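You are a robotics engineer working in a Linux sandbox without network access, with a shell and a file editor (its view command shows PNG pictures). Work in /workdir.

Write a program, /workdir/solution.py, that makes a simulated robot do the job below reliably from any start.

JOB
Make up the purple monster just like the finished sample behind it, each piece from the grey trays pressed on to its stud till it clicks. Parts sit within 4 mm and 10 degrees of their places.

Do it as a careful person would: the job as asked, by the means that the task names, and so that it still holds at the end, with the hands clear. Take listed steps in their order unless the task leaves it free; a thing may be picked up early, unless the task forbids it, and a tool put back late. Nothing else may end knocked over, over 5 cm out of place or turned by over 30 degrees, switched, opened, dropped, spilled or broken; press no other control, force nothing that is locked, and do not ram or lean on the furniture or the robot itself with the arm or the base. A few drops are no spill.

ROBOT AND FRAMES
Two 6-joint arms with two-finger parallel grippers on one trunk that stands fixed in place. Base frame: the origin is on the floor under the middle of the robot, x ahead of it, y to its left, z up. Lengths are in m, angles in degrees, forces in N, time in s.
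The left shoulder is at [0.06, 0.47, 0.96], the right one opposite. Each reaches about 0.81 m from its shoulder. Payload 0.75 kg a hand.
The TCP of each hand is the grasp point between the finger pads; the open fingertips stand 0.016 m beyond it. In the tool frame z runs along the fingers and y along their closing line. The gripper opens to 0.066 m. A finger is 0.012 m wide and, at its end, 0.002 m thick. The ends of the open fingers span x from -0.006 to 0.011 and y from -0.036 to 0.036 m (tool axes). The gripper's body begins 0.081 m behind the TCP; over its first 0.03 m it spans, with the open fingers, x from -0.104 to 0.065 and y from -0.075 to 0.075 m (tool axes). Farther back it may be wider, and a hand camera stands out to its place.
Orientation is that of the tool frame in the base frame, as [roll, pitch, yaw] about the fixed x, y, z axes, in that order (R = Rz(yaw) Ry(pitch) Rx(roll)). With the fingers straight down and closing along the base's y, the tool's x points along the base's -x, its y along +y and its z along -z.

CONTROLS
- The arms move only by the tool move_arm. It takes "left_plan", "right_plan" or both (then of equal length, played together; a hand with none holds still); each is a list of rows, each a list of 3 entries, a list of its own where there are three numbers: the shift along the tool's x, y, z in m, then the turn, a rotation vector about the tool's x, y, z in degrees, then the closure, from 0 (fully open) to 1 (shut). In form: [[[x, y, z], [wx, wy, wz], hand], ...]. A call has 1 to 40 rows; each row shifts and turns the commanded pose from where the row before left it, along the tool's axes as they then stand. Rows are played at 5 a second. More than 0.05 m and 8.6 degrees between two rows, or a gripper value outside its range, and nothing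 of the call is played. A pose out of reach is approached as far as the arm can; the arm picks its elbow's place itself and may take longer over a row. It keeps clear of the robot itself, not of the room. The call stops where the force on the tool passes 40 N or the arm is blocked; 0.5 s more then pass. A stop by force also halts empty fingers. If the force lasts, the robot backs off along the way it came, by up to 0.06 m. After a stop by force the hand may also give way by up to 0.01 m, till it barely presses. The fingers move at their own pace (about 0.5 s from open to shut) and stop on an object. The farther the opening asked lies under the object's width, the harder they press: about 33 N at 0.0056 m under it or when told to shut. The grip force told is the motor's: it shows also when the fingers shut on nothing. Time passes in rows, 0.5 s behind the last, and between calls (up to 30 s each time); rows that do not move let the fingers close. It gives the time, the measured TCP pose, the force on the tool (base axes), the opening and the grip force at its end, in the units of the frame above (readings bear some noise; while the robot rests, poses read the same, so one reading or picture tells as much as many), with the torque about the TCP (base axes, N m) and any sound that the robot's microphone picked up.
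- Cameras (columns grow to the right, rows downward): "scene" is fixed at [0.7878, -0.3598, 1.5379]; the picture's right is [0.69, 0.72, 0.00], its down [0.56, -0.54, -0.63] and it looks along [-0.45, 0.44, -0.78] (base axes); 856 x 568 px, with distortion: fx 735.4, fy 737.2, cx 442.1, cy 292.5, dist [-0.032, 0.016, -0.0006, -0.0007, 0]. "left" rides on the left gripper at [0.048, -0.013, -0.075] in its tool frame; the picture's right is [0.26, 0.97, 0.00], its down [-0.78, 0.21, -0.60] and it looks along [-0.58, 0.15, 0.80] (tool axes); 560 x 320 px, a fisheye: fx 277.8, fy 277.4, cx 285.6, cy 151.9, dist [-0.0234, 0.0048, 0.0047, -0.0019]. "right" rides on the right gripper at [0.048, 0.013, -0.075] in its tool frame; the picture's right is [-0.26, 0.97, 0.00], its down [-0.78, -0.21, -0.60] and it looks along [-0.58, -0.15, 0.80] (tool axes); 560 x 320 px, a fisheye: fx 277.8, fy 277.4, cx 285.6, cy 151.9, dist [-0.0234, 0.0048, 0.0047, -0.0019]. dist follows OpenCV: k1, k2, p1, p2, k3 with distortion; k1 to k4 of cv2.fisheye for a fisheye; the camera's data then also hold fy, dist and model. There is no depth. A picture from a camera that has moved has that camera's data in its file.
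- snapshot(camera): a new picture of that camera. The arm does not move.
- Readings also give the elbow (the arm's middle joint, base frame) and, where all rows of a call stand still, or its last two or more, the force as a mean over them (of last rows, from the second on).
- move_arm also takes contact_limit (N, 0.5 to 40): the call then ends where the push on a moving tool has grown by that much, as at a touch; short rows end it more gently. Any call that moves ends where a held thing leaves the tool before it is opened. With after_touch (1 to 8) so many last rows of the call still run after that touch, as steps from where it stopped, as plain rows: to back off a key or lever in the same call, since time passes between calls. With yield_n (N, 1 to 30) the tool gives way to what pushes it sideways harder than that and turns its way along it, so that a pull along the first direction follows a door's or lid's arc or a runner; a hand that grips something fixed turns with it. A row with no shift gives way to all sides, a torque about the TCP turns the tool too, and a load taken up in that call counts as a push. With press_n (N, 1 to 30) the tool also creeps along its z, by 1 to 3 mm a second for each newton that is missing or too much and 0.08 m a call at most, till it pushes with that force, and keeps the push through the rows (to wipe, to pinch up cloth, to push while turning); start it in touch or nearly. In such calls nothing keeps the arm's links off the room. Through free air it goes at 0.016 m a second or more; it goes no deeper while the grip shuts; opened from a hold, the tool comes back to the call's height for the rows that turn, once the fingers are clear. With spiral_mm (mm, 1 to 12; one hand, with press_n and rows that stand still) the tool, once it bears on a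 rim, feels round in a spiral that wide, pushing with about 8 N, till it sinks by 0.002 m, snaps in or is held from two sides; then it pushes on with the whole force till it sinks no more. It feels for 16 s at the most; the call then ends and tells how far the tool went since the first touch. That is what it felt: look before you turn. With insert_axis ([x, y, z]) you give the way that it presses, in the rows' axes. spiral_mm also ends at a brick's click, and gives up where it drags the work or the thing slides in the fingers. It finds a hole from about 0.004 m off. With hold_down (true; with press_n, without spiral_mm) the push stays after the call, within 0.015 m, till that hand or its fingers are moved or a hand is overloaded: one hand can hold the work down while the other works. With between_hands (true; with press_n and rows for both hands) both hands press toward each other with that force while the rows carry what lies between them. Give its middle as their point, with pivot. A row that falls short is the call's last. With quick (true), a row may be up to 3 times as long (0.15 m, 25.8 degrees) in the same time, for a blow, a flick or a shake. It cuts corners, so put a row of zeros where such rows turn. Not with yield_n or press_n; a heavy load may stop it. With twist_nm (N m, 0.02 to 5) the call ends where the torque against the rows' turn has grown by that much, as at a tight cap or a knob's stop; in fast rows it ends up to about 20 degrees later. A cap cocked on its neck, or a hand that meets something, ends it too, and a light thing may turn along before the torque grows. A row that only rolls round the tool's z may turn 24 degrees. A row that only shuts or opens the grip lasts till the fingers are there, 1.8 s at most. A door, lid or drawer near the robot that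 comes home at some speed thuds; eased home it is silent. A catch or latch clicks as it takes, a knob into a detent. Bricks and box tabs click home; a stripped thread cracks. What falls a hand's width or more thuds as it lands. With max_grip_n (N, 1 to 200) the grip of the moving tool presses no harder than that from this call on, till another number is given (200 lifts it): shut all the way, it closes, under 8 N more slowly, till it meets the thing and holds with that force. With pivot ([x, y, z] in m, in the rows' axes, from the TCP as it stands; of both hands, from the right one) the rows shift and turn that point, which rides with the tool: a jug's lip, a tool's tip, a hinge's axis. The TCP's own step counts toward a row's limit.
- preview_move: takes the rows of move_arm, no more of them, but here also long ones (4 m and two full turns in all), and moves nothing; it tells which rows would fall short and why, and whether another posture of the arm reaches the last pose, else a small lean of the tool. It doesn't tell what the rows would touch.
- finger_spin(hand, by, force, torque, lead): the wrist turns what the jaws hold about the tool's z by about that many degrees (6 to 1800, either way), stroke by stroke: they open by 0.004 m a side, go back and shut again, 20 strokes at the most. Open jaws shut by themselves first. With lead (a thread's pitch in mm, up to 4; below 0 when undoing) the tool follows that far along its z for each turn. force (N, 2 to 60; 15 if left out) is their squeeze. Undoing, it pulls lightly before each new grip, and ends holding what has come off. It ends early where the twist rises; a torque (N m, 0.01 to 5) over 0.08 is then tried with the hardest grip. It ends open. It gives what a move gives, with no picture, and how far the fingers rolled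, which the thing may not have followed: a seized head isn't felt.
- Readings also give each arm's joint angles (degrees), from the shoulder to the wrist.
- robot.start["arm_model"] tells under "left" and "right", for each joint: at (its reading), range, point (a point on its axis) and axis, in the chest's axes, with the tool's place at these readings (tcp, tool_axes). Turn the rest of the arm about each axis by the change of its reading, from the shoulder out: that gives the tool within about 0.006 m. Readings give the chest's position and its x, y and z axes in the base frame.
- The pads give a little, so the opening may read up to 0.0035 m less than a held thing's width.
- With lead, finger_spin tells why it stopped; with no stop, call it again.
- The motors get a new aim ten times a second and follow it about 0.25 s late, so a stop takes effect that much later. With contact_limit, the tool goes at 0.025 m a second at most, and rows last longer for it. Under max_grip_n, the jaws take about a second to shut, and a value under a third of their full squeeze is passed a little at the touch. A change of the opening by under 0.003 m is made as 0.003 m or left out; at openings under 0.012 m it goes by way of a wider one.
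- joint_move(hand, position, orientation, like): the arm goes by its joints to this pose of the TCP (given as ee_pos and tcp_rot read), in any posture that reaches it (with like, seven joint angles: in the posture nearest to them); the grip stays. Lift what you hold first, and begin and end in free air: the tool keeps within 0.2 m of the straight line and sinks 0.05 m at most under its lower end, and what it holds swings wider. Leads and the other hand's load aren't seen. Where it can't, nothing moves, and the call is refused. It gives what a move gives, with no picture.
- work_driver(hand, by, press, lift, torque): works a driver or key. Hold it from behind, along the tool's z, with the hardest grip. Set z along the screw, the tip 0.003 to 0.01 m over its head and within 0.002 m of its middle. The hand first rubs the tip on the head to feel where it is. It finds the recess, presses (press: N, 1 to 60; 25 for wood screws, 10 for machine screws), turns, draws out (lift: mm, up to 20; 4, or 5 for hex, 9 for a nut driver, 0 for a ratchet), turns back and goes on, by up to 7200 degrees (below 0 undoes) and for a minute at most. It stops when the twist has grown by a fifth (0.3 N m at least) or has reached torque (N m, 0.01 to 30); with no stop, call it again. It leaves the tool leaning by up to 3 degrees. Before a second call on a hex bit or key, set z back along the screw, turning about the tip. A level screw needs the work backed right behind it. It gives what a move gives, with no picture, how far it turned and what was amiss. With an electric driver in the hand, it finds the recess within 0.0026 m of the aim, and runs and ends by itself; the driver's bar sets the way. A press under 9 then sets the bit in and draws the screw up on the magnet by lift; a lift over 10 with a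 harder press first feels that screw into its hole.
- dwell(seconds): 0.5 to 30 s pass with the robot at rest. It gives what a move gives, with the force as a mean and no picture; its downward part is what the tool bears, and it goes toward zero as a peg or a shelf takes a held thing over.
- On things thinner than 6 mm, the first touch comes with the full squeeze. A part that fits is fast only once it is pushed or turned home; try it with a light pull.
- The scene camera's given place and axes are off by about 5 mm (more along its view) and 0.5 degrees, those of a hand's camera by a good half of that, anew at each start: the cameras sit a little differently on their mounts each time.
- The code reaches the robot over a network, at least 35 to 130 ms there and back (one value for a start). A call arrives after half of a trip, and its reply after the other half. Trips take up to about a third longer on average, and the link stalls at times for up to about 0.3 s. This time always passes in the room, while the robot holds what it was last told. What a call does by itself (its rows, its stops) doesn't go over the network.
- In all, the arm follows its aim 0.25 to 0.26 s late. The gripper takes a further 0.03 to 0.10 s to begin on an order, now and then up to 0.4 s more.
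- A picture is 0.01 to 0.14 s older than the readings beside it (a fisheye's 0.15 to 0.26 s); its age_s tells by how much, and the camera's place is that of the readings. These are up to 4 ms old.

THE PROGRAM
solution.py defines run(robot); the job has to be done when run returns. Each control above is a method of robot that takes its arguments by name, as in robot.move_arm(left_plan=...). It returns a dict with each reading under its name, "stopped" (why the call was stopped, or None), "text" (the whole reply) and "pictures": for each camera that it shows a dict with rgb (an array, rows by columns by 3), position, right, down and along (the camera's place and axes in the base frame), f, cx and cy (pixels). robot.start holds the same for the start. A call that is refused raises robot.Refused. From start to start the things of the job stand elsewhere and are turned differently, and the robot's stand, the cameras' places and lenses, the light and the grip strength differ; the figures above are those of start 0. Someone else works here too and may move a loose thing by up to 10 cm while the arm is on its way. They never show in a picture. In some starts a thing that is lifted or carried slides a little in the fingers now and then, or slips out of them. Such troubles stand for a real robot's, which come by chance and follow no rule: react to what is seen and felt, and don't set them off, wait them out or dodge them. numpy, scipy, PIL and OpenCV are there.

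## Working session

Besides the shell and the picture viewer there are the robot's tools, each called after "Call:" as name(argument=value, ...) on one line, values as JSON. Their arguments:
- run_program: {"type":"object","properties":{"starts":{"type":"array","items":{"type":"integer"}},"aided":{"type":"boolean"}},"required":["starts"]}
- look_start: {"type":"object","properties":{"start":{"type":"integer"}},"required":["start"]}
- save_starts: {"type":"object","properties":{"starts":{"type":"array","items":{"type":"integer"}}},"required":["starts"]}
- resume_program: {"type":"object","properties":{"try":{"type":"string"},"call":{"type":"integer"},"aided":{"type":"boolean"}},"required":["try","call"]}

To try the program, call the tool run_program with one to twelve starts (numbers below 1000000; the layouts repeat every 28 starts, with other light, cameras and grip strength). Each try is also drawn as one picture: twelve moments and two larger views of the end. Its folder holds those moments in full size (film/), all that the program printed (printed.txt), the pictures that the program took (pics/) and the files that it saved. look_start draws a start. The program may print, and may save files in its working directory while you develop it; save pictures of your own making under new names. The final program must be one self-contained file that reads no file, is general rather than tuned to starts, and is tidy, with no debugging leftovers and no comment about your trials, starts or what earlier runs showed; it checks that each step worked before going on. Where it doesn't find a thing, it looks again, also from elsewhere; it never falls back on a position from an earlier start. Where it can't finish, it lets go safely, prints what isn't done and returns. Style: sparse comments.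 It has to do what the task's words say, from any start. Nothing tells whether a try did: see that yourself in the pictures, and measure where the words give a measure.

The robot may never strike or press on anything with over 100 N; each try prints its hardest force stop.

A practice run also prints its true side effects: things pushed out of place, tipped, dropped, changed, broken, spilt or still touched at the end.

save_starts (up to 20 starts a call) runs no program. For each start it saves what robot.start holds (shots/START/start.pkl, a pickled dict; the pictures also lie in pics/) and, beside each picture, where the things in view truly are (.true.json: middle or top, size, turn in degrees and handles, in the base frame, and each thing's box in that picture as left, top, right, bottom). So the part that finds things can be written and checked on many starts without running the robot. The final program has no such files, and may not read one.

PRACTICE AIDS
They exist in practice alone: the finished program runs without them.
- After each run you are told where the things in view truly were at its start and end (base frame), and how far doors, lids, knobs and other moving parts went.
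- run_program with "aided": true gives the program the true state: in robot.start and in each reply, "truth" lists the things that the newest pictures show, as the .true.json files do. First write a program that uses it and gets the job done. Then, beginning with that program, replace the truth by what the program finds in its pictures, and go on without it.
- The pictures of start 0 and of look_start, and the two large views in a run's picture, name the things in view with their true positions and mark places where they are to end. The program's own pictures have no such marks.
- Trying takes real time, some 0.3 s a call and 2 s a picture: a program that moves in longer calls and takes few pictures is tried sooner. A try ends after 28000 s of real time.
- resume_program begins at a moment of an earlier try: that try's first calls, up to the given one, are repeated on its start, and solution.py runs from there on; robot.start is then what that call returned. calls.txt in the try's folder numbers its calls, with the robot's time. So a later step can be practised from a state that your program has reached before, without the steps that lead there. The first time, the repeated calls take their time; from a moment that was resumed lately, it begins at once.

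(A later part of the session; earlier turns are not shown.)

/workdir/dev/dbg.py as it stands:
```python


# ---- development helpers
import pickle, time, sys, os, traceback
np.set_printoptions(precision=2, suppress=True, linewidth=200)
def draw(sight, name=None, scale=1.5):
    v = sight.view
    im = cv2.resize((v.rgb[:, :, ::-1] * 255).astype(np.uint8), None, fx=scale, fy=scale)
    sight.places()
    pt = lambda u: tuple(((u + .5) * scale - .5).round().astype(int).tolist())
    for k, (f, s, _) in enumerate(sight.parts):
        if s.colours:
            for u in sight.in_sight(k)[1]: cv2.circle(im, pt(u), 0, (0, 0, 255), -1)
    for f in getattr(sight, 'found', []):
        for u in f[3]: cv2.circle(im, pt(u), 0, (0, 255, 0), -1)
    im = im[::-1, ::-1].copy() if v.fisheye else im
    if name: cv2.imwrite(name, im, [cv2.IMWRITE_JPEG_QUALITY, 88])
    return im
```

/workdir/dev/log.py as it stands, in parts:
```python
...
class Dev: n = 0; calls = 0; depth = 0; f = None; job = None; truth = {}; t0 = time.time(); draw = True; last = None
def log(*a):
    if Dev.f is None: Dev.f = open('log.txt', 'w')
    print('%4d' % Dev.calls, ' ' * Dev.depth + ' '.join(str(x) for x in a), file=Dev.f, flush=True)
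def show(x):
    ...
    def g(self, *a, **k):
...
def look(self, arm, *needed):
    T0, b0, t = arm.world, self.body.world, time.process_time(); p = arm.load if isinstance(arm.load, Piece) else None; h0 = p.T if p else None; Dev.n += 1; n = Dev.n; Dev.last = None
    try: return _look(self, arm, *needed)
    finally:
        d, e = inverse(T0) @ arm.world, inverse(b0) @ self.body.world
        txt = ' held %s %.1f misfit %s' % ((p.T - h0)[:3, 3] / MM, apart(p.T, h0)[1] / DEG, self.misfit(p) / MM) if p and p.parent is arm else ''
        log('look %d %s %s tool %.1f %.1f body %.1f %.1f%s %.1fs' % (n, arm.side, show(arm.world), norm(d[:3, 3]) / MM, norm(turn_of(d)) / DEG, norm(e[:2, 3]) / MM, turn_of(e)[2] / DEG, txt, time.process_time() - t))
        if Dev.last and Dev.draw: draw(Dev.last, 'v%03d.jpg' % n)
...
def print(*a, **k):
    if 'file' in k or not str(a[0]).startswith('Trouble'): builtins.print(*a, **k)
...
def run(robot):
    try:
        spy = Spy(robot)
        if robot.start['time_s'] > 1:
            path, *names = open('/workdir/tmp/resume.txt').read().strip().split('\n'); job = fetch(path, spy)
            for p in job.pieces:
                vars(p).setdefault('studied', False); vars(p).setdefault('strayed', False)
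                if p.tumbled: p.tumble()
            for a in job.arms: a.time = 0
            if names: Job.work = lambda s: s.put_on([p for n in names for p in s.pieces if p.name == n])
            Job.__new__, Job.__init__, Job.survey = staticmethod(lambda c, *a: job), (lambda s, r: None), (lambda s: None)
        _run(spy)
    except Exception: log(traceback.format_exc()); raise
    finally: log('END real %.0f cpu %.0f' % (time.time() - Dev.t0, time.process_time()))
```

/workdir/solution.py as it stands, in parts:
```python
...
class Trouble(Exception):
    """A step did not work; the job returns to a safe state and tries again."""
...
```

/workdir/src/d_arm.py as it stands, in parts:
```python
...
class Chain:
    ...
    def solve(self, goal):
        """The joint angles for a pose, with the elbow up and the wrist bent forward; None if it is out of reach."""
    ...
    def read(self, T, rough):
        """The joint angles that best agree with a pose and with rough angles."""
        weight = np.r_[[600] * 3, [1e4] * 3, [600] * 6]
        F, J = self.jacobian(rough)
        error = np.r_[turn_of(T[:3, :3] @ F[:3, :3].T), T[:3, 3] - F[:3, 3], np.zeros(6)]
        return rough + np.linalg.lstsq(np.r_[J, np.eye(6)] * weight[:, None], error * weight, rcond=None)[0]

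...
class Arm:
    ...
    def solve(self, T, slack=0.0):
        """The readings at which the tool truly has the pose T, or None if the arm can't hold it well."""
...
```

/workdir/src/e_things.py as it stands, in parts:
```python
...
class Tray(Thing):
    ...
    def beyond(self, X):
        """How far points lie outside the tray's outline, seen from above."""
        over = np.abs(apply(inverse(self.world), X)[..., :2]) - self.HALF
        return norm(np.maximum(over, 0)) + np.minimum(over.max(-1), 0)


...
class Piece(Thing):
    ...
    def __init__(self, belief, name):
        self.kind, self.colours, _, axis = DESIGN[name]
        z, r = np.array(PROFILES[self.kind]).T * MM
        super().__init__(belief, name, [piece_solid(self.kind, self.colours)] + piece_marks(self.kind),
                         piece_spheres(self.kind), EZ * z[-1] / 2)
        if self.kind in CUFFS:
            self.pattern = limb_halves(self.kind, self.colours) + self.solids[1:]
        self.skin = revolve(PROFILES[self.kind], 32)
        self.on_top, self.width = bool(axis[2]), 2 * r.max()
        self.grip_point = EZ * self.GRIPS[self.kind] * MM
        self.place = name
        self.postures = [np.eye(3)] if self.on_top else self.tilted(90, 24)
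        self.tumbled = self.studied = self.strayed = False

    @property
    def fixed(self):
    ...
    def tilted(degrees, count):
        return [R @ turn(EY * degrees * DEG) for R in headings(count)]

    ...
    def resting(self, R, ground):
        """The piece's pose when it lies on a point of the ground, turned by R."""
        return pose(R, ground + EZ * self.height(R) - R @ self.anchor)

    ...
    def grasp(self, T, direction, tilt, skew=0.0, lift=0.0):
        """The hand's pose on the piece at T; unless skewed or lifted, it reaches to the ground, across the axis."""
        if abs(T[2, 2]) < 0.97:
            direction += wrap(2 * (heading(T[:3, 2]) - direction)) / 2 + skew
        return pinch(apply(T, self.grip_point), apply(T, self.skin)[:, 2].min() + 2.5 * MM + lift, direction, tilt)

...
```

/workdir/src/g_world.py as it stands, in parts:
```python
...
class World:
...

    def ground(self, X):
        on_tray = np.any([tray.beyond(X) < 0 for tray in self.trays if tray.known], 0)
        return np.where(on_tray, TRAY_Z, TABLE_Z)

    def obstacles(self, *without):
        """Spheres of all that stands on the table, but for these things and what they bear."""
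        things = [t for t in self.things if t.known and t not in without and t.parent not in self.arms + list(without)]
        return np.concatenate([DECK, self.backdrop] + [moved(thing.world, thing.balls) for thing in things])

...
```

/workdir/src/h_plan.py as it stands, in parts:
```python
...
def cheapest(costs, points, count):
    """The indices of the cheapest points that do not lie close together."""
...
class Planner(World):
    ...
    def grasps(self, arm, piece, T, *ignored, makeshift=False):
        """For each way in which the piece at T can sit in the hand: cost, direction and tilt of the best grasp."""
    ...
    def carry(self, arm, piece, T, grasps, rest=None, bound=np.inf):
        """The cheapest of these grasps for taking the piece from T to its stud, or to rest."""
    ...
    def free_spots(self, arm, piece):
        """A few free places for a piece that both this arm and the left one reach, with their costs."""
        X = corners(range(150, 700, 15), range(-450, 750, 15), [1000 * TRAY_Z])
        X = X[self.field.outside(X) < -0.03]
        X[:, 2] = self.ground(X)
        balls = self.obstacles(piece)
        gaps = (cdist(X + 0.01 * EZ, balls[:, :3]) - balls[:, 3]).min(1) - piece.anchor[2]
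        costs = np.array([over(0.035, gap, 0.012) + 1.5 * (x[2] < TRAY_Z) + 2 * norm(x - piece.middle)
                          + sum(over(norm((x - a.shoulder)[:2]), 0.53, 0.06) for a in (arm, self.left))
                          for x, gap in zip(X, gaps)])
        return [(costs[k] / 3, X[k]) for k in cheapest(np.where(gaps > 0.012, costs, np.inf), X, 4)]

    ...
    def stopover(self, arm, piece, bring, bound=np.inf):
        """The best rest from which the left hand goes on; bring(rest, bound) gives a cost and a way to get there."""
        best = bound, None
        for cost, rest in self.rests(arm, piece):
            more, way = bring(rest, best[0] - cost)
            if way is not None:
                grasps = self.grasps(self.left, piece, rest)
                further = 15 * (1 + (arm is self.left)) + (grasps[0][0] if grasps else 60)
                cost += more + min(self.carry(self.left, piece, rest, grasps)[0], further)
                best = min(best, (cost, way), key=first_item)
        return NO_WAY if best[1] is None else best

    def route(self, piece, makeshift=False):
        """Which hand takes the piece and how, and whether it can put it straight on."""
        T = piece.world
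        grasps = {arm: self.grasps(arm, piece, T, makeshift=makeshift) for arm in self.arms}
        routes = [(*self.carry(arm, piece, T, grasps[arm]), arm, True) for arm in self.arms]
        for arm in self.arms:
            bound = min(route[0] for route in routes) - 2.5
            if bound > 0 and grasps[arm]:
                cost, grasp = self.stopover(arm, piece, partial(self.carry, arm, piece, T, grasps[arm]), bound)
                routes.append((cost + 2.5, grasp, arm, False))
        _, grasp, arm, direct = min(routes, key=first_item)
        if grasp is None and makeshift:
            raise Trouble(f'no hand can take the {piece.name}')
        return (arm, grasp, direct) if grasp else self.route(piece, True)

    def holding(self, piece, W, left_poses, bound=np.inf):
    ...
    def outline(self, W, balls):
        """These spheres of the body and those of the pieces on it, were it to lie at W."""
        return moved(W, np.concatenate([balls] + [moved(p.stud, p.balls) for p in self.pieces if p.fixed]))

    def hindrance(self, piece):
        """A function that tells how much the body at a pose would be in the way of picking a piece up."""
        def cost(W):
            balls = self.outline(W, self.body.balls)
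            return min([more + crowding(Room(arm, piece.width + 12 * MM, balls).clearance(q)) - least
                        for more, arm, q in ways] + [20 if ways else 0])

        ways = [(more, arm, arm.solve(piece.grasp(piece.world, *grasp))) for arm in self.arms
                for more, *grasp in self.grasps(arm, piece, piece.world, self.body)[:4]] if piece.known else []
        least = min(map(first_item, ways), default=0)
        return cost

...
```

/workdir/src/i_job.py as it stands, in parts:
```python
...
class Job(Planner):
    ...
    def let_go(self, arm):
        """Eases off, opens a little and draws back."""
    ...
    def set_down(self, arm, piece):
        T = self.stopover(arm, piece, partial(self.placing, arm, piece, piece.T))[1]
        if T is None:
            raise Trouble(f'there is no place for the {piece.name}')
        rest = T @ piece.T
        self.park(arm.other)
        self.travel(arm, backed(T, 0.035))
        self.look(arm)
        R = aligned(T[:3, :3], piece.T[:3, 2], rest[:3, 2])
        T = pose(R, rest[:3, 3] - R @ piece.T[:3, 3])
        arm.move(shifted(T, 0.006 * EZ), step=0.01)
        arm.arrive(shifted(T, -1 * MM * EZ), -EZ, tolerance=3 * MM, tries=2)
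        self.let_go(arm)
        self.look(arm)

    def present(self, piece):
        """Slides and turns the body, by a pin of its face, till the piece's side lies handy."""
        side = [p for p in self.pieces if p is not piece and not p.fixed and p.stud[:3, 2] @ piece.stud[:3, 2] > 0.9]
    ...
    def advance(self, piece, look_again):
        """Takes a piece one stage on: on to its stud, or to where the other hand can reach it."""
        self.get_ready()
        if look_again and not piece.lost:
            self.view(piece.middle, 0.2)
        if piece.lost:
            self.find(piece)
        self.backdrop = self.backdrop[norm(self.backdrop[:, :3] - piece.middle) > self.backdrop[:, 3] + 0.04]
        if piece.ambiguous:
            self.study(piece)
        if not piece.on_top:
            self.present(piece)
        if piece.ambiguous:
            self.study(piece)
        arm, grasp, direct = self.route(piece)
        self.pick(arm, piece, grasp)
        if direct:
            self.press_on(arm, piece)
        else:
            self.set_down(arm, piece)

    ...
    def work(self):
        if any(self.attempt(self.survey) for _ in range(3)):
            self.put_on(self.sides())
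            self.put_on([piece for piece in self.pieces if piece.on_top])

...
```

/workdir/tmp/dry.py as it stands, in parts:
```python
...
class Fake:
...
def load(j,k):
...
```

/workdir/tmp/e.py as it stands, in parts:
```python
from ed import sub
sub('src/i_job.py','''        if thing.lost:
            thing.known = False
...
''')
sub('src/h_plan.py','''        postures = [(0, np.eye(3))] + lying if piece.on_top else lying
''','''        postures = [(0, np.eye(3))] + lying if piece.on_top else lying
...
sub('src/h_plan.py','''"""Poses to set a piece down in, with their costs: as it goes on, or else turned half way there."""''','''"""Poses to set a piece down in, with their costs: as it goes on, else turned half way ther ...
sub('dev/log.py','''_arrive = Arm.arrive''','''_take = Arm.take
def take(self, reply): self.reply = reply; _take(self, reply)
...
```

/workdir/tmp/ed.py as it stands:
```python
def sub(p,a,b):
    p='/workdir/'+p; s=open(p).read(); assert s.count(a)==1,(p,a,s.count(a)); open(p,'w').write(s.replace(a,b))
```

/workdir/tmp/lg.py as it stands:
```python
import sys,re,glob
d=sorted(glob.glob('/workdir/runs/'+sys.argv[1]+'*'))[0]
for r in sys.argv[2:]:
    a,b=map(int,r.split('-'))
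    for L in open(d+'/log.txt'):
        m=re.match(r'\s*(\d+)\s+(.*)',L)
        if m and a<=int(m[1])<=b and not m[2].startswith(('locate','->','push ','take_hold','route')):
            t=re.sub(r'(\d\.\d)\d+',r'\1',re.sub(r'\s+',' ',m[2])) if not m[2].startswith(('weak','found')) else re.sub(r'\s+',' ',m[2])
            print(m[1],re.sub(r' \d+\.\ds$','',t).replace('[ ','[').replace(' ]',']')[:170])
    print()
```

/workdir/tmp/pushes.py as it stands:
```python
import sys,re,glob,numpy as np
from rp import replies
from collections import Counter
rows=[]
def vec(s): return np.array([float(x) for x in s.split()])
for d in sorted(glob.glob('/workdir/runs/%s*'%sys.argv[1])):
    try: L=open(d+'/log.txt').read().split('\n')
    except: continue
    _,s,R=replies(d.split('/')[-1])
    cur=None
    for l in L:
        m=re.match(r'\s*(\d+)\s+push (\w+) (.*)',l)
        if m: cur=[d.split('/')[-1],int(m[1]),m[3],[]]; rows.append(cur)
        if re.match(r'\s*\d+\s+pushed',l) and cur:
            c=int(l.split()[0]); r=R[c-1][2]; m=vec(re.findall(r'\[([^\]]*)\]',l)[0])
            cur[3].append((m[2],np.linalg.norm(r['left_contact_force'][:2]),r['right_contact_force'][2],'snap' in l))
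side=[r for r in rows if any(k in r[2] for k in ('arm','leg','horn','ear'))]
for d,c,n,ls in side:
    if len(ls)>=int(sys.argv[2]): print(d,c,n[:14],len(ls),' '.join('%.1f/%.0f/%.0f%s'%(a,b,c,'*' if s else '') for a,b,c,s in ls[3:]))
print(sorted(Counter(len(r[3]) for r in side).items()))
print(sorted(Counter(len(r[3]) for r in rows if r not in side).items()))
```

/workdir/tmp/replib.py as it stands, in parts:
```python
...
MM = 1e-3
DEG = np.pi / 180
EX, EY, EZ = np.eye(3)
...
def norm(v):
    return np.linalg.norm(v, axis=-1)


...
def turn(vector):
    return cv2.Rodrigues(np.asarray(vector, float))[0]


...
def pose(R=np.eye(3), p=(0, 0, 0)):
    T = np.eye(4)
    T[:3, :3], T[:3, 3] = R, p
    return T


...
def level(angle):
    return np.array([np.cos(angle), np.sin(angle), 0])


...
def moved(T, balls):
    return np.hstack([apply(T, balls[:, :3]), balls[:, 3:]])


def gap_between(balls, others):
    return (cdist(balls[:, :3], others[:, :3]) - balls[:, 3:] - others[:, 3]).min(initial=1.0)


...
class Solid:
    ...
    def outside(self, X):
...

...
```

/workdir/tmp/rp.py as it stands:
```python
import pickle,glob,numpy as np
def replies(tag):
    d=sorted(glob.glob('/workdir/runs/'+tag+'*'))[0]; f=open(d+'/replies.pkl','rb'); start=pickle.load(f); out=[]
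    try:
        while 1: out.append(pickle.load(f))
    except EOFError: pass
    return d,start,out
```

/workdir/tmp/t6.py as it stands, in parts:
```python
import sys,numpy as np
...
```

View /workdir/tmp/z.png

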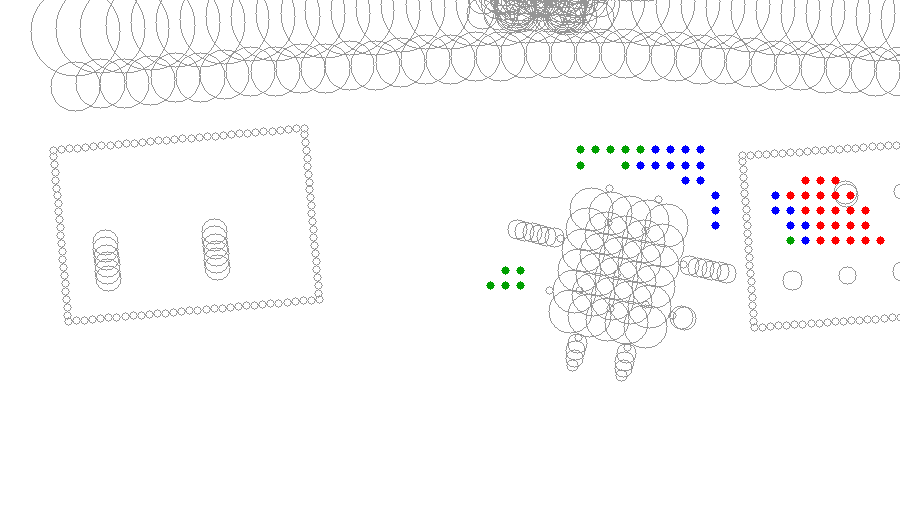

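```bash
cd /workdir/tmp; cat > e1.py <<'EOF'
from ed import sub
sub('src/h_plan.py', '''        return [(costs[k] / 3, X[k]) for k in cheapest(np.where(gaps > 0.012, costs, np.inf), X, 4)]''',
'''        chosen = cheapest(np.where(gaps > 0.012, costs, np.inf), X, 20)
        return [(costs[k] / 3 + 1.5 * max(rank - 3, 0), X[k]) for rank, k in enumerate(chosen)]''')
sub('src/h_plan.py', '''"""A few free places for''', '''"""Free places for''')
EOF
python e1.py; cat > dry2.py <<'EOF'
from dry import *
import io,contextlib,collections
def mover(j,rng,times):
    _adv=Job.advance; n=[0]
    def adv(s,p,again):
        n[0]+=1
        if n[0] in times:
            t=s.body if rng.random()<.5 else p
            for _ in range(200):
                a=rng.random()*6.3; d=level(a)*rng.uniform(.04,.1); W=t.world; c=t.middle
                T=pose(p=c+d)@pose(turn(EZ*rng.normal()*20*DEG))@pose(p=-c)@W
                balls=s.outline(T,t.balls) if t is s.body else moved(T,t.balls)
                if gap_between(balls,s.obstacles(t))>2*MM and (t is not s.body or all(tr.beyond(T[:3,3])>.06 for tr in s.trays)) and s.field.outside(c+d)<.03:
                    if t is not s.body: T=t.resting(T[:3,:3],np.r_[(c+d)[:2],s.ground(c+d)])
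                    t.T=T; log('MOVED',t.name,show(T)); break
        return _adv(s,p,again)
    j.advance=lambda p,a:adv(j,p,a)
for seed in map(int,sys.argv[1:]):
    k=seed%28; rng=np.random.default_rng(seed)
    Dev.f=open(f'/workdir/tmp/dry{seed}.txt','w'); Dev.calls=0; t0=time.time(); j=Job(Fake(k)); load(j,k); j.survey=lambda:None; j.inspect=lambda:[]
    if seed>=28: mover(j,rng,set(rng.integers(1,18,3)))
    with contextlib.redirect_stdout(io.StringIO()): j.work()
    Dev.f.flush(); L=open(f'/workdir/tmp/dry{seed}.txt').read()
    print(seed,[p.name for p in j.pieces if not p.fixed] or '','d%d r%d %.0fs'%(L.count('handle'),L.count('set_down'),time.time()-t0),dict(collections.Counter(l.split(None,1)[1].strip()[8:60] for l in L.splitlines() if 'TROUBLE' in l or 'Traceback' in l)) or '',flush=True)
EOF
(timeout 570 python dry2.py 5 $(seq 28 41) > dA.txt 2>&1 & timeout 570 python dry2.py $(seq 42 55) > dB.txt 2>&1; wait); cat dA.txt dB.txt | cut -c1-250
```

```text
5 ['second ear'] d5 r27 118s 
28  d5 r8 40s 
29  d8 r4 31s 
30  d5 r5 48s {'no hand can take the red-handed arm': 4}
31  d4 r2 26s 
32  d4 r4 38s 
33 ['second ear'] d5 r28 129s 
34  d5 r4 41s 
35  d7 r5 38s {'no hand can take the first ear': 4, 'no hand can take the first horn': 4}
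36  d4 r4 39s 
42  d4 r4 41s 
43  d5 r3 28s 
44  d6 r0 18s 
45  d4 r5 34s 
46  d5 r0 21s 
47  d5 r2 24s 
48  d5 r5 47s 
49  d6 r3 44s 
50  d4 r4 32s 
51  d4 r1 23s 
52  d4 r3 30s 
53  d5 r8 42s 
54  d4 r4 28s 
55  d4 r2 26s 
```

```bash
cd /workdir/tmp; cat > t7.py <<'EOF'
from dry import *
import dry
np.set_printoptions(precision=2,suppress=True,linewidth=200)
j=Job(Fake(5)); load(j,5); Dev.f=open('/dev/null','w'); j.survey=lambda:None; j.inspect=lambda:[]
class Stop(BaseException): pass
_route=Job.route
def route(s,p,*a):
    if p.name=='second ear':
        G=s.grasps(s.right,p,p.world)
        for c,x in s.free_spots(s.right,p):
            Rs=[p.resting(R,x) for R in p.tilted(90,8)]
            print('%.1f'%c,(x/MM).round(),'bring',np.array([s.carry(s.right,p,p.world,G,r)[0] for r in Rs]).round(),'left',np.array([min([g[0] for g in s.grasps(s.left,p,r)],default=np.inf) for r in Rs]).round())
        raise Stop
    return _route(s,p,*a)
Job.route=route
try: j.work()
except Stop: pass
EOF
python t7.py; grep -B12 -m1 TROUBLE dry30.txt | cut -c1-150;  grep MOVED dry30.txt dry35.txt; grep -B8 -m1 TROUBLE dry35.txt | cut -c1-150
```

```text
3.4 [495. -90. 754.] bring [0. 0. 0. 0. 0. 1. 0. 0.] left [inf inf inf inf inf inf inf inf]
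3.8 [495. -15. 750.] bring [ 3.  5.  1.  3.  5. inf inf  3.] left [inf inf inf inf inf inf inf inf]
3.9 [ 495. -120.  754.] bring [0. 0. 0. 0. 0. 1. 0. 0.] left [inf inf inf inf inf inf inf inf]
4.3 [525. -90. 754.] bring [ 0.  0.  0.  1.  1. inf  1.  1.] left [inf inf inf inf inf inf inf inf]
6.2 [540.   0. 750.] bring [ 4.  5.  4. inf inf inf inf inf] left [inf inf inf inf inf inf inf inf]
7.9 [ 525. -120.  754.] bring [0. 0. 0. 0. 1. 1. 0. 0.] left [inf inf inf inf inf inf inf inf]
9.5 [ 495. -150.  754.] bring [0. 0. 0. 0. 1. 1. 0. 0.] left [inf inf inf inf inf inf inf inf]
11.5 [555.  30. 750.] bring [inf inf inf inf inf inf inf inf] left [inf inf inf inf inf inf inf inf]
13.2 [ 525. -150.  754.] bring [0. 0. 0. 0. 1. 1. 0. 0.] left [inf inf inf inf inf inf inf inf]
14.8 [570.   0. 750.] bring [inf  7. 13. inf inf inf inf inf] left [inf inf inf inf inf inf inf inf]
16.4 [435. 195. 750.] bring [inf inf inf inf inf inf inf inf] left [1. 0. 0. 0. 1. 0. 0. 0.]
17.9 [555.  60. 750.] bring [inf inf inf inf inf inf inf inf] left [ 9. inf inf inf inf inf inf inf]
20.0 [ 480. -180.  754.] bring [0. 0. 1. 1. 1. 1. 1. 1.] left [inf inf inf inf inf inf inf inf]
21.8 [570.  90. 750.] bring [inf inf inf inf inf inf inf inf] left [ 1. inf 10.  7.  1. inf 10.  8.]
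23.5 [435. 225. 750.] bring [inf inf inf inf inf inf inf inf] left [0. 0. 0. 0. 0. 0. 0. 0.]
25.3 [570. 120. 750.] bring [inf inf inf inf inf inf inf inf] left [ 1. inf  9.  7.  1. inf  9. 10.]
27.0 [540. 165. 750.] bring [inf inf inf inf inf inf inf inf] left [2. 0. 0. 0. 2. 0. 0. 0.]
28.9 [465. 225. 750.] bring [inf inf inf inf inf inf inf inf] left [1. 0. 0. 0. 1. 0. 0. 0.]
30.6 [570. 150. 750.] bring [inf inf inf inf inf inf inf inf] left [1. 2. 7. 0. 1. 2. 8. 0.]
32.2 [ 495. -210.  754.] bring [0. 0. 2. 2. 1. 1. 3. 2.] left [inf inf inf inf inf inf inf inf]
 106   confirm left second horn
 112 MOVED red-handed arm <315 581 765 h-128 t90>
 112 advance red-handed arm False
 112  present red-handed arm
 112   station [red-handed arm second ear]
 112    -> <310 150 750 h90 t0> 3.2s
 112   handle [<307 179 750 h-13 t0> <307 178 750 h-8 t0> <308 177 750 h-3 t0> <308 175 750 h1 t0>]
 112    -> [<1 2 63 h-80 t0> 22] 0.3s
 112   take_hold left body  0.022 [0.003 0.008]
 123   station [red-handed arm second ear]
 123  route red-handed arm
 123   route red-handed arm True
 123    TROUBLE no hand can take the red-handed arm
dry30.txt:  33 MOVED body <299 190 750 h-91 t0>
dry30.txt: 112 MOVED red-handed arm <315 581 765 h-128 t90>
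dry30.txt: 228 MOVED body <394 157 750 h132 t0>
dry35.txt:  33 MOVED first ear <589 -2 763 h-102 t90>
dry35.txt:  46 MOVED first horn <506 667 764 h-92 t90>
dry35.txt: 194 MOVED body <381 259 750 h163 t0>
  27   push at <417 274 779 h86 t0> [ 29.  29. 106.   0.  44. 115.]
  27   confirm left yellow-handed arm
  33 MOVED first ear <589 -2 763 h-102 t90>
  33 advance first ear False
  33  present first ear
  33   station [first ear]
  33  route first ear
  33   route first ear True
  33    TROUBLE no hand can take the first ear
```

```bash
cd /workdir/tmp; cat > e1.py <<'EOF'
from ed import sub
sub('src/h_plan.py', '''        chosen = cheapest(np.where(gaps > 0.012, costs, np.inf), X, 20)
        return [(costs[k] / 3 + 1.5 * max(rank - 3, 0), X[k]) for rank, k in enumerate(chosen)]''',
'''        costs += 30 * sum(norm(X - used) < 0.025 for used in piece.stopovers)
        return [(costs[k] / 3, X[k]) for k in cheapest(np.where(gaps > 0.012, costs, np.inf), X, 4)]''')
sub('src/h_plan.py', '''"""Free places for''', '''"""A few free places for''')
sub('src/h_plan.py', '''                further = 15 * (1 + (arm is self.left)) + (grasps[0][0] if grasps else 60)
                cost += more + min(self.carry(self.left, piece, rest, grasps)[0], further)
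''', '''                fetch = grasps[0][0] if grasps else 40 + min(self.grasps(self.left, piece, rest, self.body) + [[40]])[0]
                cost += more + min(self.carry(self.left, piece, rest, grasps)[0], fetch + 15 * (1 + (arm is self.left)))
''')
sub('src/h_plan.py', '''        ways = [(more, arm, arm.solve(piece.grasp(piece.world, *grasp))) for arm in self.arms
                for more, *grasp in self.grasps(arm, piece, piece.world, self.body)[:4]] if piece.known else []
''', '''        arms = [] if not piece.known else [self.left] if piece.stopovers else self.arms
        ways = [(more, arm, arm.solve(piece.grasp(piece.world, *grasp))) for arm in arms
                for more, *grasp in self.grasps(arm, piece, piece.world, self.body)[:4]]
''')
sub('src/h_plan.py', "min(self.grasps(self.left, piece, rest, self.body) + [[40]])[0]", "min(self.grasps(self.left, piece, rest, self.body) + [(40,)])[0]")
sub('src/e_things.py', "        self.tumbled = self.studied = self.strayed = False\n", "        self.tumbled = self.studied = self.strayed = False\n        self.stopovers = []\n")
sub('src/i_job.py', '''        self.let_go(arm)
        self.look(arm)

    def present''', '''        self.let_go(arm)
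        piece.stopovers.append(piece.middle)
        self.look(arm)

    def present''')
sub('dev/log.py', "vars(p).setdefault('strayed', False)", "vars(p).setdefault('strayed', False); vars(p).setdefault('stopovers', [])")
sub('dev/log.py', "for a in job.arms: a.time = 0", "for a in job.arms: a.time = 0\n            job.held_down = False")
EOF
python e1.py; (timeout 570 python dry2.py 5 33 $(seq 56 69) > dA.txt 2>&1 & timeout 570 python dry2.py $(seq 70 85) > dB.txt 2>&1; wait); cat dA.txt dB.txt | cut -c1-250;  grep -n "advance second ear" -A9 dry5.txt | head -50 | cut -c1-140
```

```text
5  d5 r6 36s 
33  d6 r6 40s 
56  d4 r5 30s 
57  d8 r2 22s 
58  d4 r4 33s 
59  d4 r2 23s 
60  d5 r4 36s 
61  d7 r8 42s 
62  d4 r5 42s 
63  d6 r5 29s 
64  d5 r4 44s 
65  d5 r4 26s 
66  d4 r3 28s 
67  d6 r5 24s 
68  d7 r5 26s 
69  d4 r2 19s 
70  d4 r6 36s 
71  d4 r5 29s 
72  d5 r0 17s 
73  d5 r8 37s 
74  d4 r0 18s 
75 ['first horn'] d6 r2 37s {'no hand can take the first horn': 12}
76  d5 r4 38s 
77  d4 r5 33s 
78  d7 r5 44s {'no hand can take the first horn': 4, 'no hand can take the second horn': 4}
79  d4 r2 25s 
80  d4 r3 28s 
81  d5 r8 37s 
82  d4 r5 27s 
83  d4 r4 26s 
84  d6 r5 34s 
85  d8 r3 27s 
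94: 174 advance second ear False
95- 174  present second ear
96- 174   station [second ear]
97- 174  route second ear
98- 174   -> [right [0.0698 0.349 0 0] False] 0.5s
99- 174  pick right second ear [0.0698 0.349 0 0]
100- 174   take_hold right second ear  0.0382 [0.0207 0.0267]
101- 182   in hand [14.56  0.    3.7 ] [-0.94 -0.    0.34] w 0.0239
102- 182  set_down right second ear
103: 189 advance second ear False
104- 189  present second ear
105- 189   station [second ear]
106- 189    -> <450 150 750 h90 t0> 1.4s
107- 189   handle [<452 82 750 h78 t0> <452 91 750 h80 t0> <451 101 750 h82 t0> <451 111 750 h83 t0>]
108- 189    -> [<-2 3 63 h-120 t0> 8] 0.2s
109- 189   take_hold left body  0.022 [0.003 0.008]
110- 200   station [second ear]
111- 200  route second ear
112- 200   -> [right [1.57 0.349 0 0] False] 1.3s
--
117: 215 advance second ear False
118- 215  present second ear
119- 215   station [second ear]
120- 215  route second ear
121- 215   -> [left [0.785 0 0 0] True] 0.0s
122- 215  pick left second ear [0.785 0 0 0]
123- 215   take_hold left second ear  0.0382 [0.0207 0.0267]
124- 223   in hand [15.38  0.    6.78] [-1. -0.  0.] w 0.0239
125- 223  press_on left second ear
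126- 224   hold_down second ear [<419 225 777 h87 t0> <420 245 827 h87 t0>]
```

```bash
cd /workdir/tmp; grep -H MOVED dry75.txt dry78.txt; cat > t7.py <<'EOF'
import sys; sys.argv=sys.argv[:1]
exec(open('dry2.py').read())
class Stop(BaseException): pass
imgs=[]
_route=Job.route
def route(s,p,*a):
    try: return _route(s,p,*a)
    except Trouble:
        img=np.full((400,1100,3),255,np.uint8); P=lambda x:(int(750-x[1]*1000),int(600-x[0]*1000))
        for b in s.obstacles(p): cv2.circle(img,P(b),int(b[3]*1000),(150,150,150),1)
        for b in moved(p.world,p.balls): cv2.circle(img,P(b),int(b[3]*1000),(0,0,255),1)
        imgs.append(img); raise Stop
Job.route=route
for seed in (75,78):
    rng=np.random.default_rng(seed); Dev.f=open('/dev/null','w'); j=Job(Fake(seed%28)); load(j,seed%28); j.survey=lambda:None; j.inspect=lambda:[]
    mover(j,rng,set(rng.integers(1,18,3)))
    try: j.work()
    except Stop: pass
cv2.imwrite('z.png',np.vstack(imgs))
EOF
python t7.py
```

```text
dry75.txt:  70 MOVED first horn <600 685 760 h-86 t90>
dry75.txt: 213 MOVED yellow-footed leg <436 655 768 h-116 t90>
dry78.txt:  71 MOVED first horn <358 453 764 h-52 t90>
dry78.txt:  93 MOVED body <268 237 750 h-5 t0>
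dry78.txt: 146 MOVED body <327 111 750 h-94 t0>
```

View /workdir/tmp/z.png

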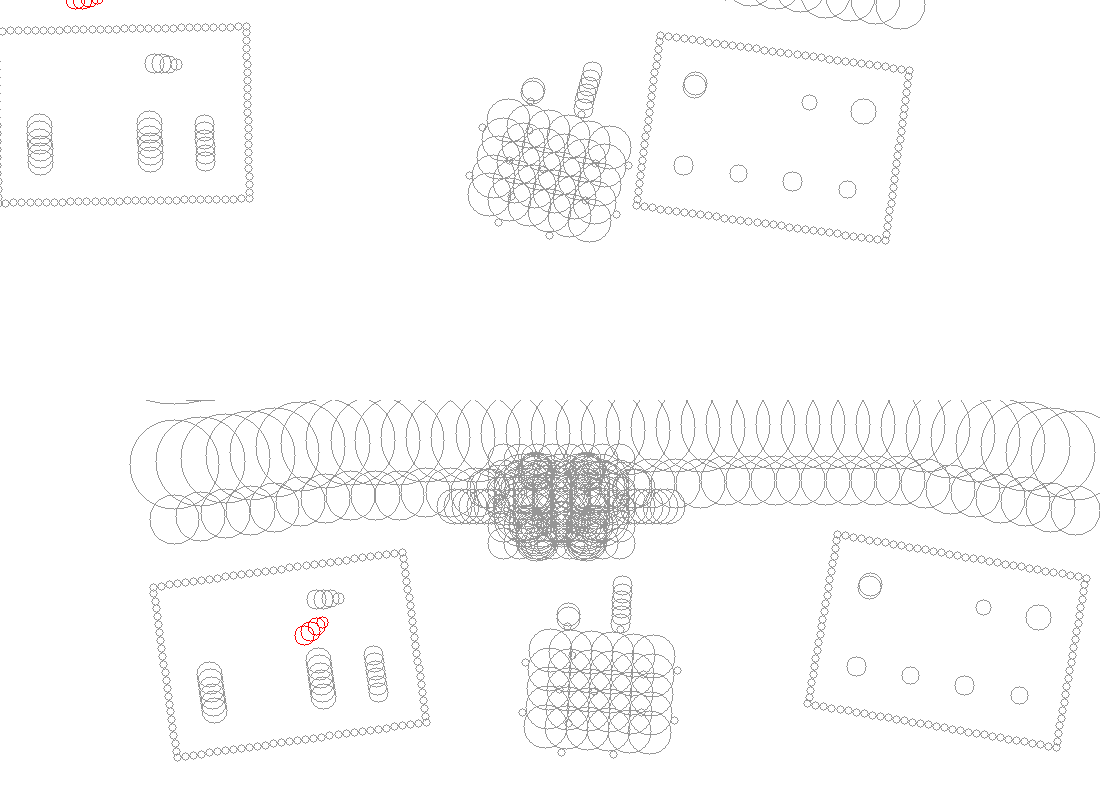

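```bash
cd /workdir/tmp; cat > e1.py <<'EOF'
from ed import sub
sub('src/i_job.py', '''        self.backdrop = self.backdrop[norm(self.backdrop[:, :3] - piece.middle) > self.backdrop[:, 3] + 0.04]
''', '''        self.unfence(piece, 0.04)
''')
sub('src/g_world.py', '''    def ground(self, X):''', '''    def unfence(self, piece, room):
        """Where a piece lies, there is some room around it."""
        self.backdrop = self.backdrop[norm(self.backdrop[:, :3] - piece.middle) > self.backdrop[:, 3] + room]

    def ground(self, X):''')
sub('src/h_plan.py', '''        if grasp is None and makeshift:
            raise Trouble(f'no hand can take the {piece.name}')
        return (arm, grasp, direct) if grasp else self.route(piece, True)
''', '''        if grasp is not None:
            return arm, grasp, direct
        if makeshift:
            raise Trouble(f'no hand can take the {piece.name}')
        self.unfence(piece, 0.07)
        return self.route(piece, True)
''')
EOF
python e1.py; python dry2.py 75; cd ..; python build.py solution.py dev/dbg.py dev/log.py; printf '/workdir/runs/024_start5/state0348.pkl\nsecond ear\nred-footed leg\n' > tmp/resume.txt; ls runs/024_start5/state0348.pkl
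```

```text
75  d5 r3 25s 
runs/024_start5/state0348.pkl
```

Call:
resume_program(try="024_start5", call=348, aided=true)

```text
start 5: the program ran to its end; ended at 1163 s after 199 calls; force stops 0; side effects: none; picture: runs/026_start5/film.png
truly, at the start (base frame, m): monster body middle [0.533, 0.153, 0.771], turned -152.0 degrees; monster big eye middle [0.533, -0.255, 0.766], turned -86.0 degrees; monster nose middle [0.529, -0.201, 0.762], turned -86.0 degrees; monster small eye middle [0.44, -0.092, 0.765], turned -86.0 degrees; monster belly button middle [0.445, -0.147, 0.76], turned -86.0 degrees; monster horn middle [0.54, 0.57, 0.765], turned 91.0 degrees; monster ear middle [0.52, -0.086, 0.766], turned -86.0 degrees; monster yellow-handed arm middle [0.472, 0.429, 0.764], turned -85.0 degrees; monster red-footed leg middle [0.458, 0.593, 0.767], turned -85.0 degrees; monster small eye middle [0.449, -0.202, 0.765], turned -86.0 degrees; monster belly button middle [0.453, -0.257, 0.76], turned -86.0 degrees; monster horn middle [0.549, 0.476, 0.765], turned 91.0 degrees; monster ear middle [0.525, -0.146, 0.766], turned -86.0 degrees; monster red-handed arm middle [0.462, 0.538, 0.764], turned -85.0 degrees; monster yellow-footed leg middle [0.469, 0.484, 0.767], turned -85.0 degrees; face tray middle [0.487, -0.174, 0.755], turned -86.0 degrees
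truly, at the end (base frame, m): monster body middle [0.445, 0.112, 0.771], turned 150.0 degrees; monster big eye middle [0.533, -0.255, 0.766], turned -86.0 degrees; monster nose middle [0.529, -0.201, 0.762], turned -86.0 degrees; monster small eye middle [0.44, -0.092, 0.765], turned -86.0 degrees; monster belly button middle [0.445, -0.147, 0.76], turned -86.0 degrees; monster horn middle [0.377, 0.045, 0.771], turned -30.0 degrees; monster ear middle [0.364, 0.118, 0.771], turned 60.0 degrees; monster yellow-handed arm middle [0.529, 0.082, 0.771], turned -120.0 degrees; monster red-footed leg middle [0.517, 0.189, 0.771], turned -30.0 degrees; monster small eye middle [0.449, -0.202, 0.765], turned -86.0 degrees; monster belly button middle [0.453, -0.257, 0.76], turned -86.0 degrees; monster horn middle [0.42, 0.02, 0.771], turned -30.0 degrees; monster ear middle [0.489, 0.045, 0.771], turned -120.0 degrees; monster red-handed arm middle [0.377, 0.17, 0.771], turned 60.0 degrees; monster yellow-footed leg middle [0.469, 0.484, 0.767], turned -85.0 degrees; limb tray middle [0.494, 0.511, 0.755], turned -85.0 degrees
Not done: yellow-footed leg, blue button, orange button, nose, big eye, first small eye, second small eye
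```

```bash
cd /workdir/tmp; grep -E "push|held [-0-9]|hold_down|advance|TROUB|Trace|STOP|HEARD" ../runs/026_start5/log.txt | cut -c1-150
```

```text
 348 advance second ear False
 387 advance second ear False
 404   hold_down second ear [<435 232 777 h74 t5> <440 250 828 h74 t3>]
 410    TROUBLE the right hand missed the pin
 416 advance second ear True
 442   hold_down second ear [<450 247 777 h67 t5> <439 248 832 h73 t4>]
 448    held 2.5584658716147417 F [-0.9 -2.1 21.1] w 0.0048
 458   push left second ear
 459    pushed [-0.43  0.52  3.32] F [-2.3  1.9 -0.4] [ 0.6 -1.9 22.4] 
 460    pushed [0.01 0.17 2.49] F [-2.4  3.9  2.9] [ 0.5 -1.1 21.4] 
 461    pushed [-0.    0.04  1.98] F [-0.4  5.4  2.8] [-0.5 -3.4 22.3] 
 462    pushed [-0.11  0.06  1.98] F [-1.5  9.3  0.4] [-1.5 -5.  23.7] 
 463    pushed [-0.2   0.08  1.97] F [-2.6 10.7  1.1] [-1.6 -4.9 23.1] 
 464    pushed [-0.23  0.06  0.69] F [-2.5 11.6  2.1] [-2.3 -5.9 23.5] snap
 471 advance red-footed leg False
 495   hold_down red-footed leg [<522 182 776 h60 t0> <532 198 832 h60 t0>]
 502    held 2.221983989100625 F [-0.6 -1.2 20.4] w 0.0048
 507   push left red-footed leg
 508    pushed [-1.12 -0.14  7.15] F [ 6.8 -1.5 -6.2] [-2.7 -1.8 24.2] 
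 509    pushed [-1.05 -0.41  7.09] F [ 6.2  0.  -6. ] [-3.  -2.9 24.6] 
 510    pushed [-0.9  -0.25  6.57] F [ 4.3  2.8 -6.4] [-2.3 -2.9 24.8] 
 511    pushed [-1.17 -0.18 10.61] F [ 2.7 -2.5 -3.3] [-0.3 -0.6 23.5] 
 518   push left red-footed leg
 519    pushed [-0.65  0.7   7.3 ] F [-0.2  2.5 -4.4] [-0.7 -1.8 22.8] 
 520    pushed [-0.95  0.86  7.59] F [ 6.7  0.4 -4.8] [-2.6 -2.4 25. ] 
 521    pushed [-1.15  0.78  7.67] F [ 3.6  4.  -5.6] [-1.9 -3.1 25.1] 
 522    pushed [-1.25  0.32 11.24] F [ 4.4 -1.8 -2.6] [ 0.1 -0.7 22.4] 
 525   push left red-footed leg
 526    pushed [0.89 0.42 3.  ] F [ 5.  -2.3 -2.1] [ 0.2 -0.4 22.5] 
 527    pushed [0.61 0.89 3.13] F [ 6.5 -1.4 -4.4] [-1.3 -0.5 23. ] 
 528    pushed [0.52 0.74 3.06] F [10.2  1.4 -4.6] [-0.8 -1.9 23.2] 
 529    pushed [0.43 0.69 3.09] F [10.   3.2 -5.5] [-3.1 -4.2 25.3] 
 530    pushed [0.19 0.64 3.05] F [ 4.   8.  -5.7] [-3.7 -4.5 26.4] 
 531    pushed [-0.04  0.96  2.94] F [ 9.2  5.9 -6.5] [-4.4 -5.6 25.7] 
 532    pushed [-0.1   0.78  2.07] F [ 9.8  7.9 -6.4] [-3.6 -6.2 27.5] snap
```

```bash
cd /workdir/tmp; python lg.py 026_start5 400-416 | cut -c1-170; python lg.py 026_start5 492-526 | grep -v pushed | cut -c1-170; python t6.py 026_start5 348 405 412 | cut -c1-220; python - <<'EOF'
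from rp import replies
d,s,R=replies('026_start5')
for c in range(405,413): print(c,R[c-349][0],R[c-349][2]['right_grip_width'],R[c-349][2]['right_grasp_force'],R[c-349][2]['right_ee_pos'])
EOF
```

```text
402 look 97 left <536 433 812 h-88 t0> tool 0.1 0.0 body 0.0 0.0 held [-0.3 -0.2 -0.3] 2.4 misfit [-35.2 -38.3 249.4]
402 in hand [15.1 -0.2 5.6] [-1. 0.0 0.0] w 0.0
402 press_on left second ear
404 look 98 left <440 250 828 h74 t3> tool 0.1 0.0 body 0.4 0.1 held [0.0 0.0 -0.4] 2.9 misfit [-51.7 -0.5 18.0]
404 hold_down second ear [<435 232 777 h74 t5> <440 250 828 h74 t3>]
406 look 99 right <403 101 850 h80 t52> tool 0.3 0.2 body 0.1 0.1
409 arrive [-0.7 -0.6 -2.1] 2
410 TROUBLE the right hand missed the pin
410 recover
416 advance second ear True
416 set_down left second ear

493 look 119 left <463 591 812 h5 t0> tool 0.1 0.0 body 0.0 -0.0 held [1.0 0.3 -0.0] 1.1 misfit [-35.7 279.4 332.2]
493 in hand [25.1 0.3 5.1] [-1. -0.0 0.] w 0.0
493 press_on left red-footed leg
495 look 120 left <532 198 832 h60 t0> tool 0.1 0.0 body 0.4 -0.2 held [0.1 0. -0.1] 1.1 misfit [-55.9 -0.5 18.7]
495 hold_down red-footed leg [<522 182 776 h60 t0> <532 198 832 h60 t0>]
497 look 121 right <419 63 855 h56 t38> tool 0.1 0.2 body 0.0 0.2
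500 arrive [0.1 1.5 1.1] 2
502 held 2.2 F [-0.6 -1.2 20.4] w 0.0
504 look 122 left <529 195 783 h60 t0> tool 0.1 0.0 body 0.3 -0.0 held [0.0 -0.0 -0.1] 0.6 misfit [-7.7 -0.5 14.7]
506 arrive [0.8 0.7 0.4] 2
507 look 123 left <527 191 776 h60 t1> tool 0.1 0.0 body 0.3 0.1 held [-0.0 -0. 0.0] 0.7 misfit [-0.3 -0.1 10.0]
512 look 124 left <527 191 777 h60 t0> tool 0.0 0.0 body 0.6 -0.2 held [-0.1 -0.0 0.2] 0.4 misfit [-0.9 0.5 11.1]
515 arrive [0.1 -0.7 -0.2] 3
516 look 125 left <527 188 776 h60 t0> tool 0.1 0.0 body 0.3 0.0 held [-0.0 -0. 0.1] 0.3 misfit [0.3 -0.8 8.2]
517 arrive [-0.1 -0.2 0.4] 1
518 look 126 left <526 189 776 h60 t0> tool 0.0 0.0 body 0.0 -0.1 held [0.0 -0. 0.0] 0.3 misfit [-0.3 0.0 8.6]
523 look 127 left <527 191 777 h60 t0> tool 0.0 0.0 body 0.3 0.1 held [0.0 -0.0 0.1] 0.1 misfit [-1.1 0.4 11.2]
524 arrive [0.1 0.5 0.2] 1
525 look 128 left <526 190 774 h60 t0> tool 0.1 0.0 body 0.1 0.1 held [-0.0 0. 0.0] 0.2 misfit [1.7 0.2 9.7]

405 r L [0. 0. 0.] [ 2.6 -1.2 -1. ] R [0. 0. 0.] [-2.6 -4.3 -0.6] [0. 0. 0. 0. 0. 0. 0.] [[0.443, 0.153, 0.771, 75.0]] 
407 r L [-0.2  0.1  0. ] [ 1.5 -1.5 -0.7] R [  4.5  16.6 -26.2] [-1.8 -3.9  2. ] [ 0.8  5.9  0.  -5.9 -0.8 -0.7  1.3] [[0.443, 0.153, 0.771, 75.0]] 
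408 r L [-0.3  0.1  0. ] [ 2.  -0.9 -0.4] R [  5.3  17.1 -37.8] [-3.8 -4.9  2.7] [ 0.7  7.4  0.  -6.7  0.8 -0.9 -0.7] [[0.443, 0.153, 0.771, 75.0]] 
409 r L [-0.4  0.1  0.1] [ 1.9 -0.8 -0.1] R [  6.1  16.9 -39.2] [-3.8 -5.8  2.8] [ 0.7  7.5  0.  -6.6  1.  -1.2 -0.4] [[0.443, 0.153, 0.771, 75.0]] 
410 r L [-0.4  0.1  0.1] [ 1.4 -1.7 -0.8] R [  6.3  17.6 -38.2] [-5.7 -6.4  3.3] [ 0.7  7.6  0.  -6.9  0.6 -1.  -0.4] [[0.449, 0.166, 0.771, 68.0]] 
411 l L [-0.5  0.1  0.2] [ 2.2 -1.  -0.9] R [  6.3  17.8 -38.1] [-4.4 -5.1  3. ] [ 0.7  7.6  0.  -7.   0.6 -1.  -0.4] [[0.449, 0.166, 0.771, 68.0]] 
412 r L [-0.5  0.1  0.2] [ 2.1 -1.3 -1. ] R [  6.4  17.9 -38.1] [-4.2 -5.8  2.4] [ 0.7  7.6  0.  -7.   0.6 -1.  -0.4] [[0.449, 0.166, 0.771, 68.0]] 
405 move_arm 0.0218 0.1 [0.3928, 0.1043, 0.8473]Traceback (most recent call last):
  File "<stdin>", line 3, in <module>
KeyError: 'right_grip_width'
```

```bash
cd /workdir/runs; for d in 024_*; do echo -n "$d $(grep -cE '^ *[0-9]+ +push .*(arm|leg|horn|ear)' $d/log.txt)/$(grep -cE '^ *[0-9]+ +push ' $d/log.txt)  "; done; echo; cd ../tmp; python pushes.py 024_start20 1 | cut -c1-120; python lg.py 024_start20 305-326 | cut -c1-150
```

```text
024_start1 25/31  024_start16 14/20  024_start17 11/17  024_start18 8/14  024_start19 13/19  024_start20 12/18  024_start21 12/18  024_start22 12/18  024_start23 10/16  024_start24 8/14  024_start25 17/23  024_start5 16/22  
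024_start20 60 red-handed arm 7 2.1/9/29 1.8/12/29 1.6/12/29 0.7/13/30*
024_start20 119 second ear 7 0.2/9/26 -0.5/10/27 -1.9/11/26 -3.2/11/26
024_start20 166 second ear 7 0.4/11/26 -0.0/12/26 -1.5/9/26 -2.4/10/25
024_start20 212 second ear 7 0.8/10/25 -0.1/8/25 -1.5/11/26 -2.5/11/25
024_start20 259 second ear 7 0.5/7/25 0.1/10/26 -1.4/13/26 -2.7/12/26
024_start20 317 first horn 8 1.1/7/31 1.1/9/30 0.6/10/31 0.5/12/32 -0.7/14/33*
024_start20 354 second horn 8 1.2/6/28 1.0/10/29 0.8/11/30 0.6/12/30 -0.3/13/30*
024_start20 403 yellow-handed  6 2.9/8/29 2.6/10/31 1.6/12/29*
024_start20 461 first ear 7 -0.3/6/26 -0.6/10/25 -0.9/10/26 -2.3/13/25*
024_start20 509 red-footed leg 6 1.7/12/26 1.3/13/31 -0.4/15/32*
024_start20 542 yellow-footed  5 1.3/15/29 0.2/14/30*
024_start20 592 second ear 5 1.3/9/27 0.4/10/26*
[(5, 2), (6, 2), (7, 6), (8, 2)]
[(2, 2), (3, 3), (4, 1)]
305 weak: first horn 0.97 [0.36 0.67]
305 look 71 left <447 577 812 h-90 t0> tool 0.3 0.1 body 0.0 -0.0 held [-0.1 -0.1 -0.8] 0.8 misfit [-35.0 145.3 364.3]
305 in hand [14.4 -0.1 6.5] [-1. 0. 0.0] w 0.0
305 press_on left first horn
307 look 72 left <402 232 830 h58 t1> tool 0.1 0.0 body 0.2 0.0 held [0.0 -0.0 -0.4] 0.6 misfit [-53.1 -0.0 17.9]
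307 hold_down first horn [<393 217 777 h59 t2> <402 232 830 h58 t1>]
309 look 73 right <306 92 854 h66 t38> tool 0.6 0.2 body 0.4 -0.1
311 arrive [0.5 1. 0.0] 1
312 held -0.2 F [0.1 0.4 28.1]
314 look 74 left <398 228 783 h59 t2> tool 0.0 0.0 body 0.3 0.1 held [0.0 0.0 -0.2] 0.3 misfit [-6.0 1.4 11.3]
316 arrive [0.2 -0.5 0.1] 2
317 look 75 left <398 225 777 h59 t2> tool 0.1 0.0 body 0.4 0.0 held [0.0 0. -0.1] 0.2 misfit [-0.3 -0.4 8.2]
318 pushed [-0.5 -0.4 3.2] F [-2.3 2.4 1.5] 0.0 
319 pushed [-0.5 -0.2 1.3] F [-2.4 3.9 0.8] 0.0 
320 pushed [-0.5 -0.8 1.3] F [1. 4.3 1.2] 0.0 
321 pushed [-0.8 -1.1 1.1] F [3. 6.7 1.1] 0.0 
322 pushed [-0.9 -0.9 1.0] F [-0.1 9.2 -0.6] 0.0 
323 pushed [-1.1 -2.1 0.6] F [2.3 9.5 1.8] 0.0 
324 pushed [-1.0 -2.2 0.4] F [4. 10.8 0.6] 0.0 
325 pushed [-0.6 -2.2 -0.6] F [6.6 12.4 1.] 0.0 snap
325 confirm left first horn
```

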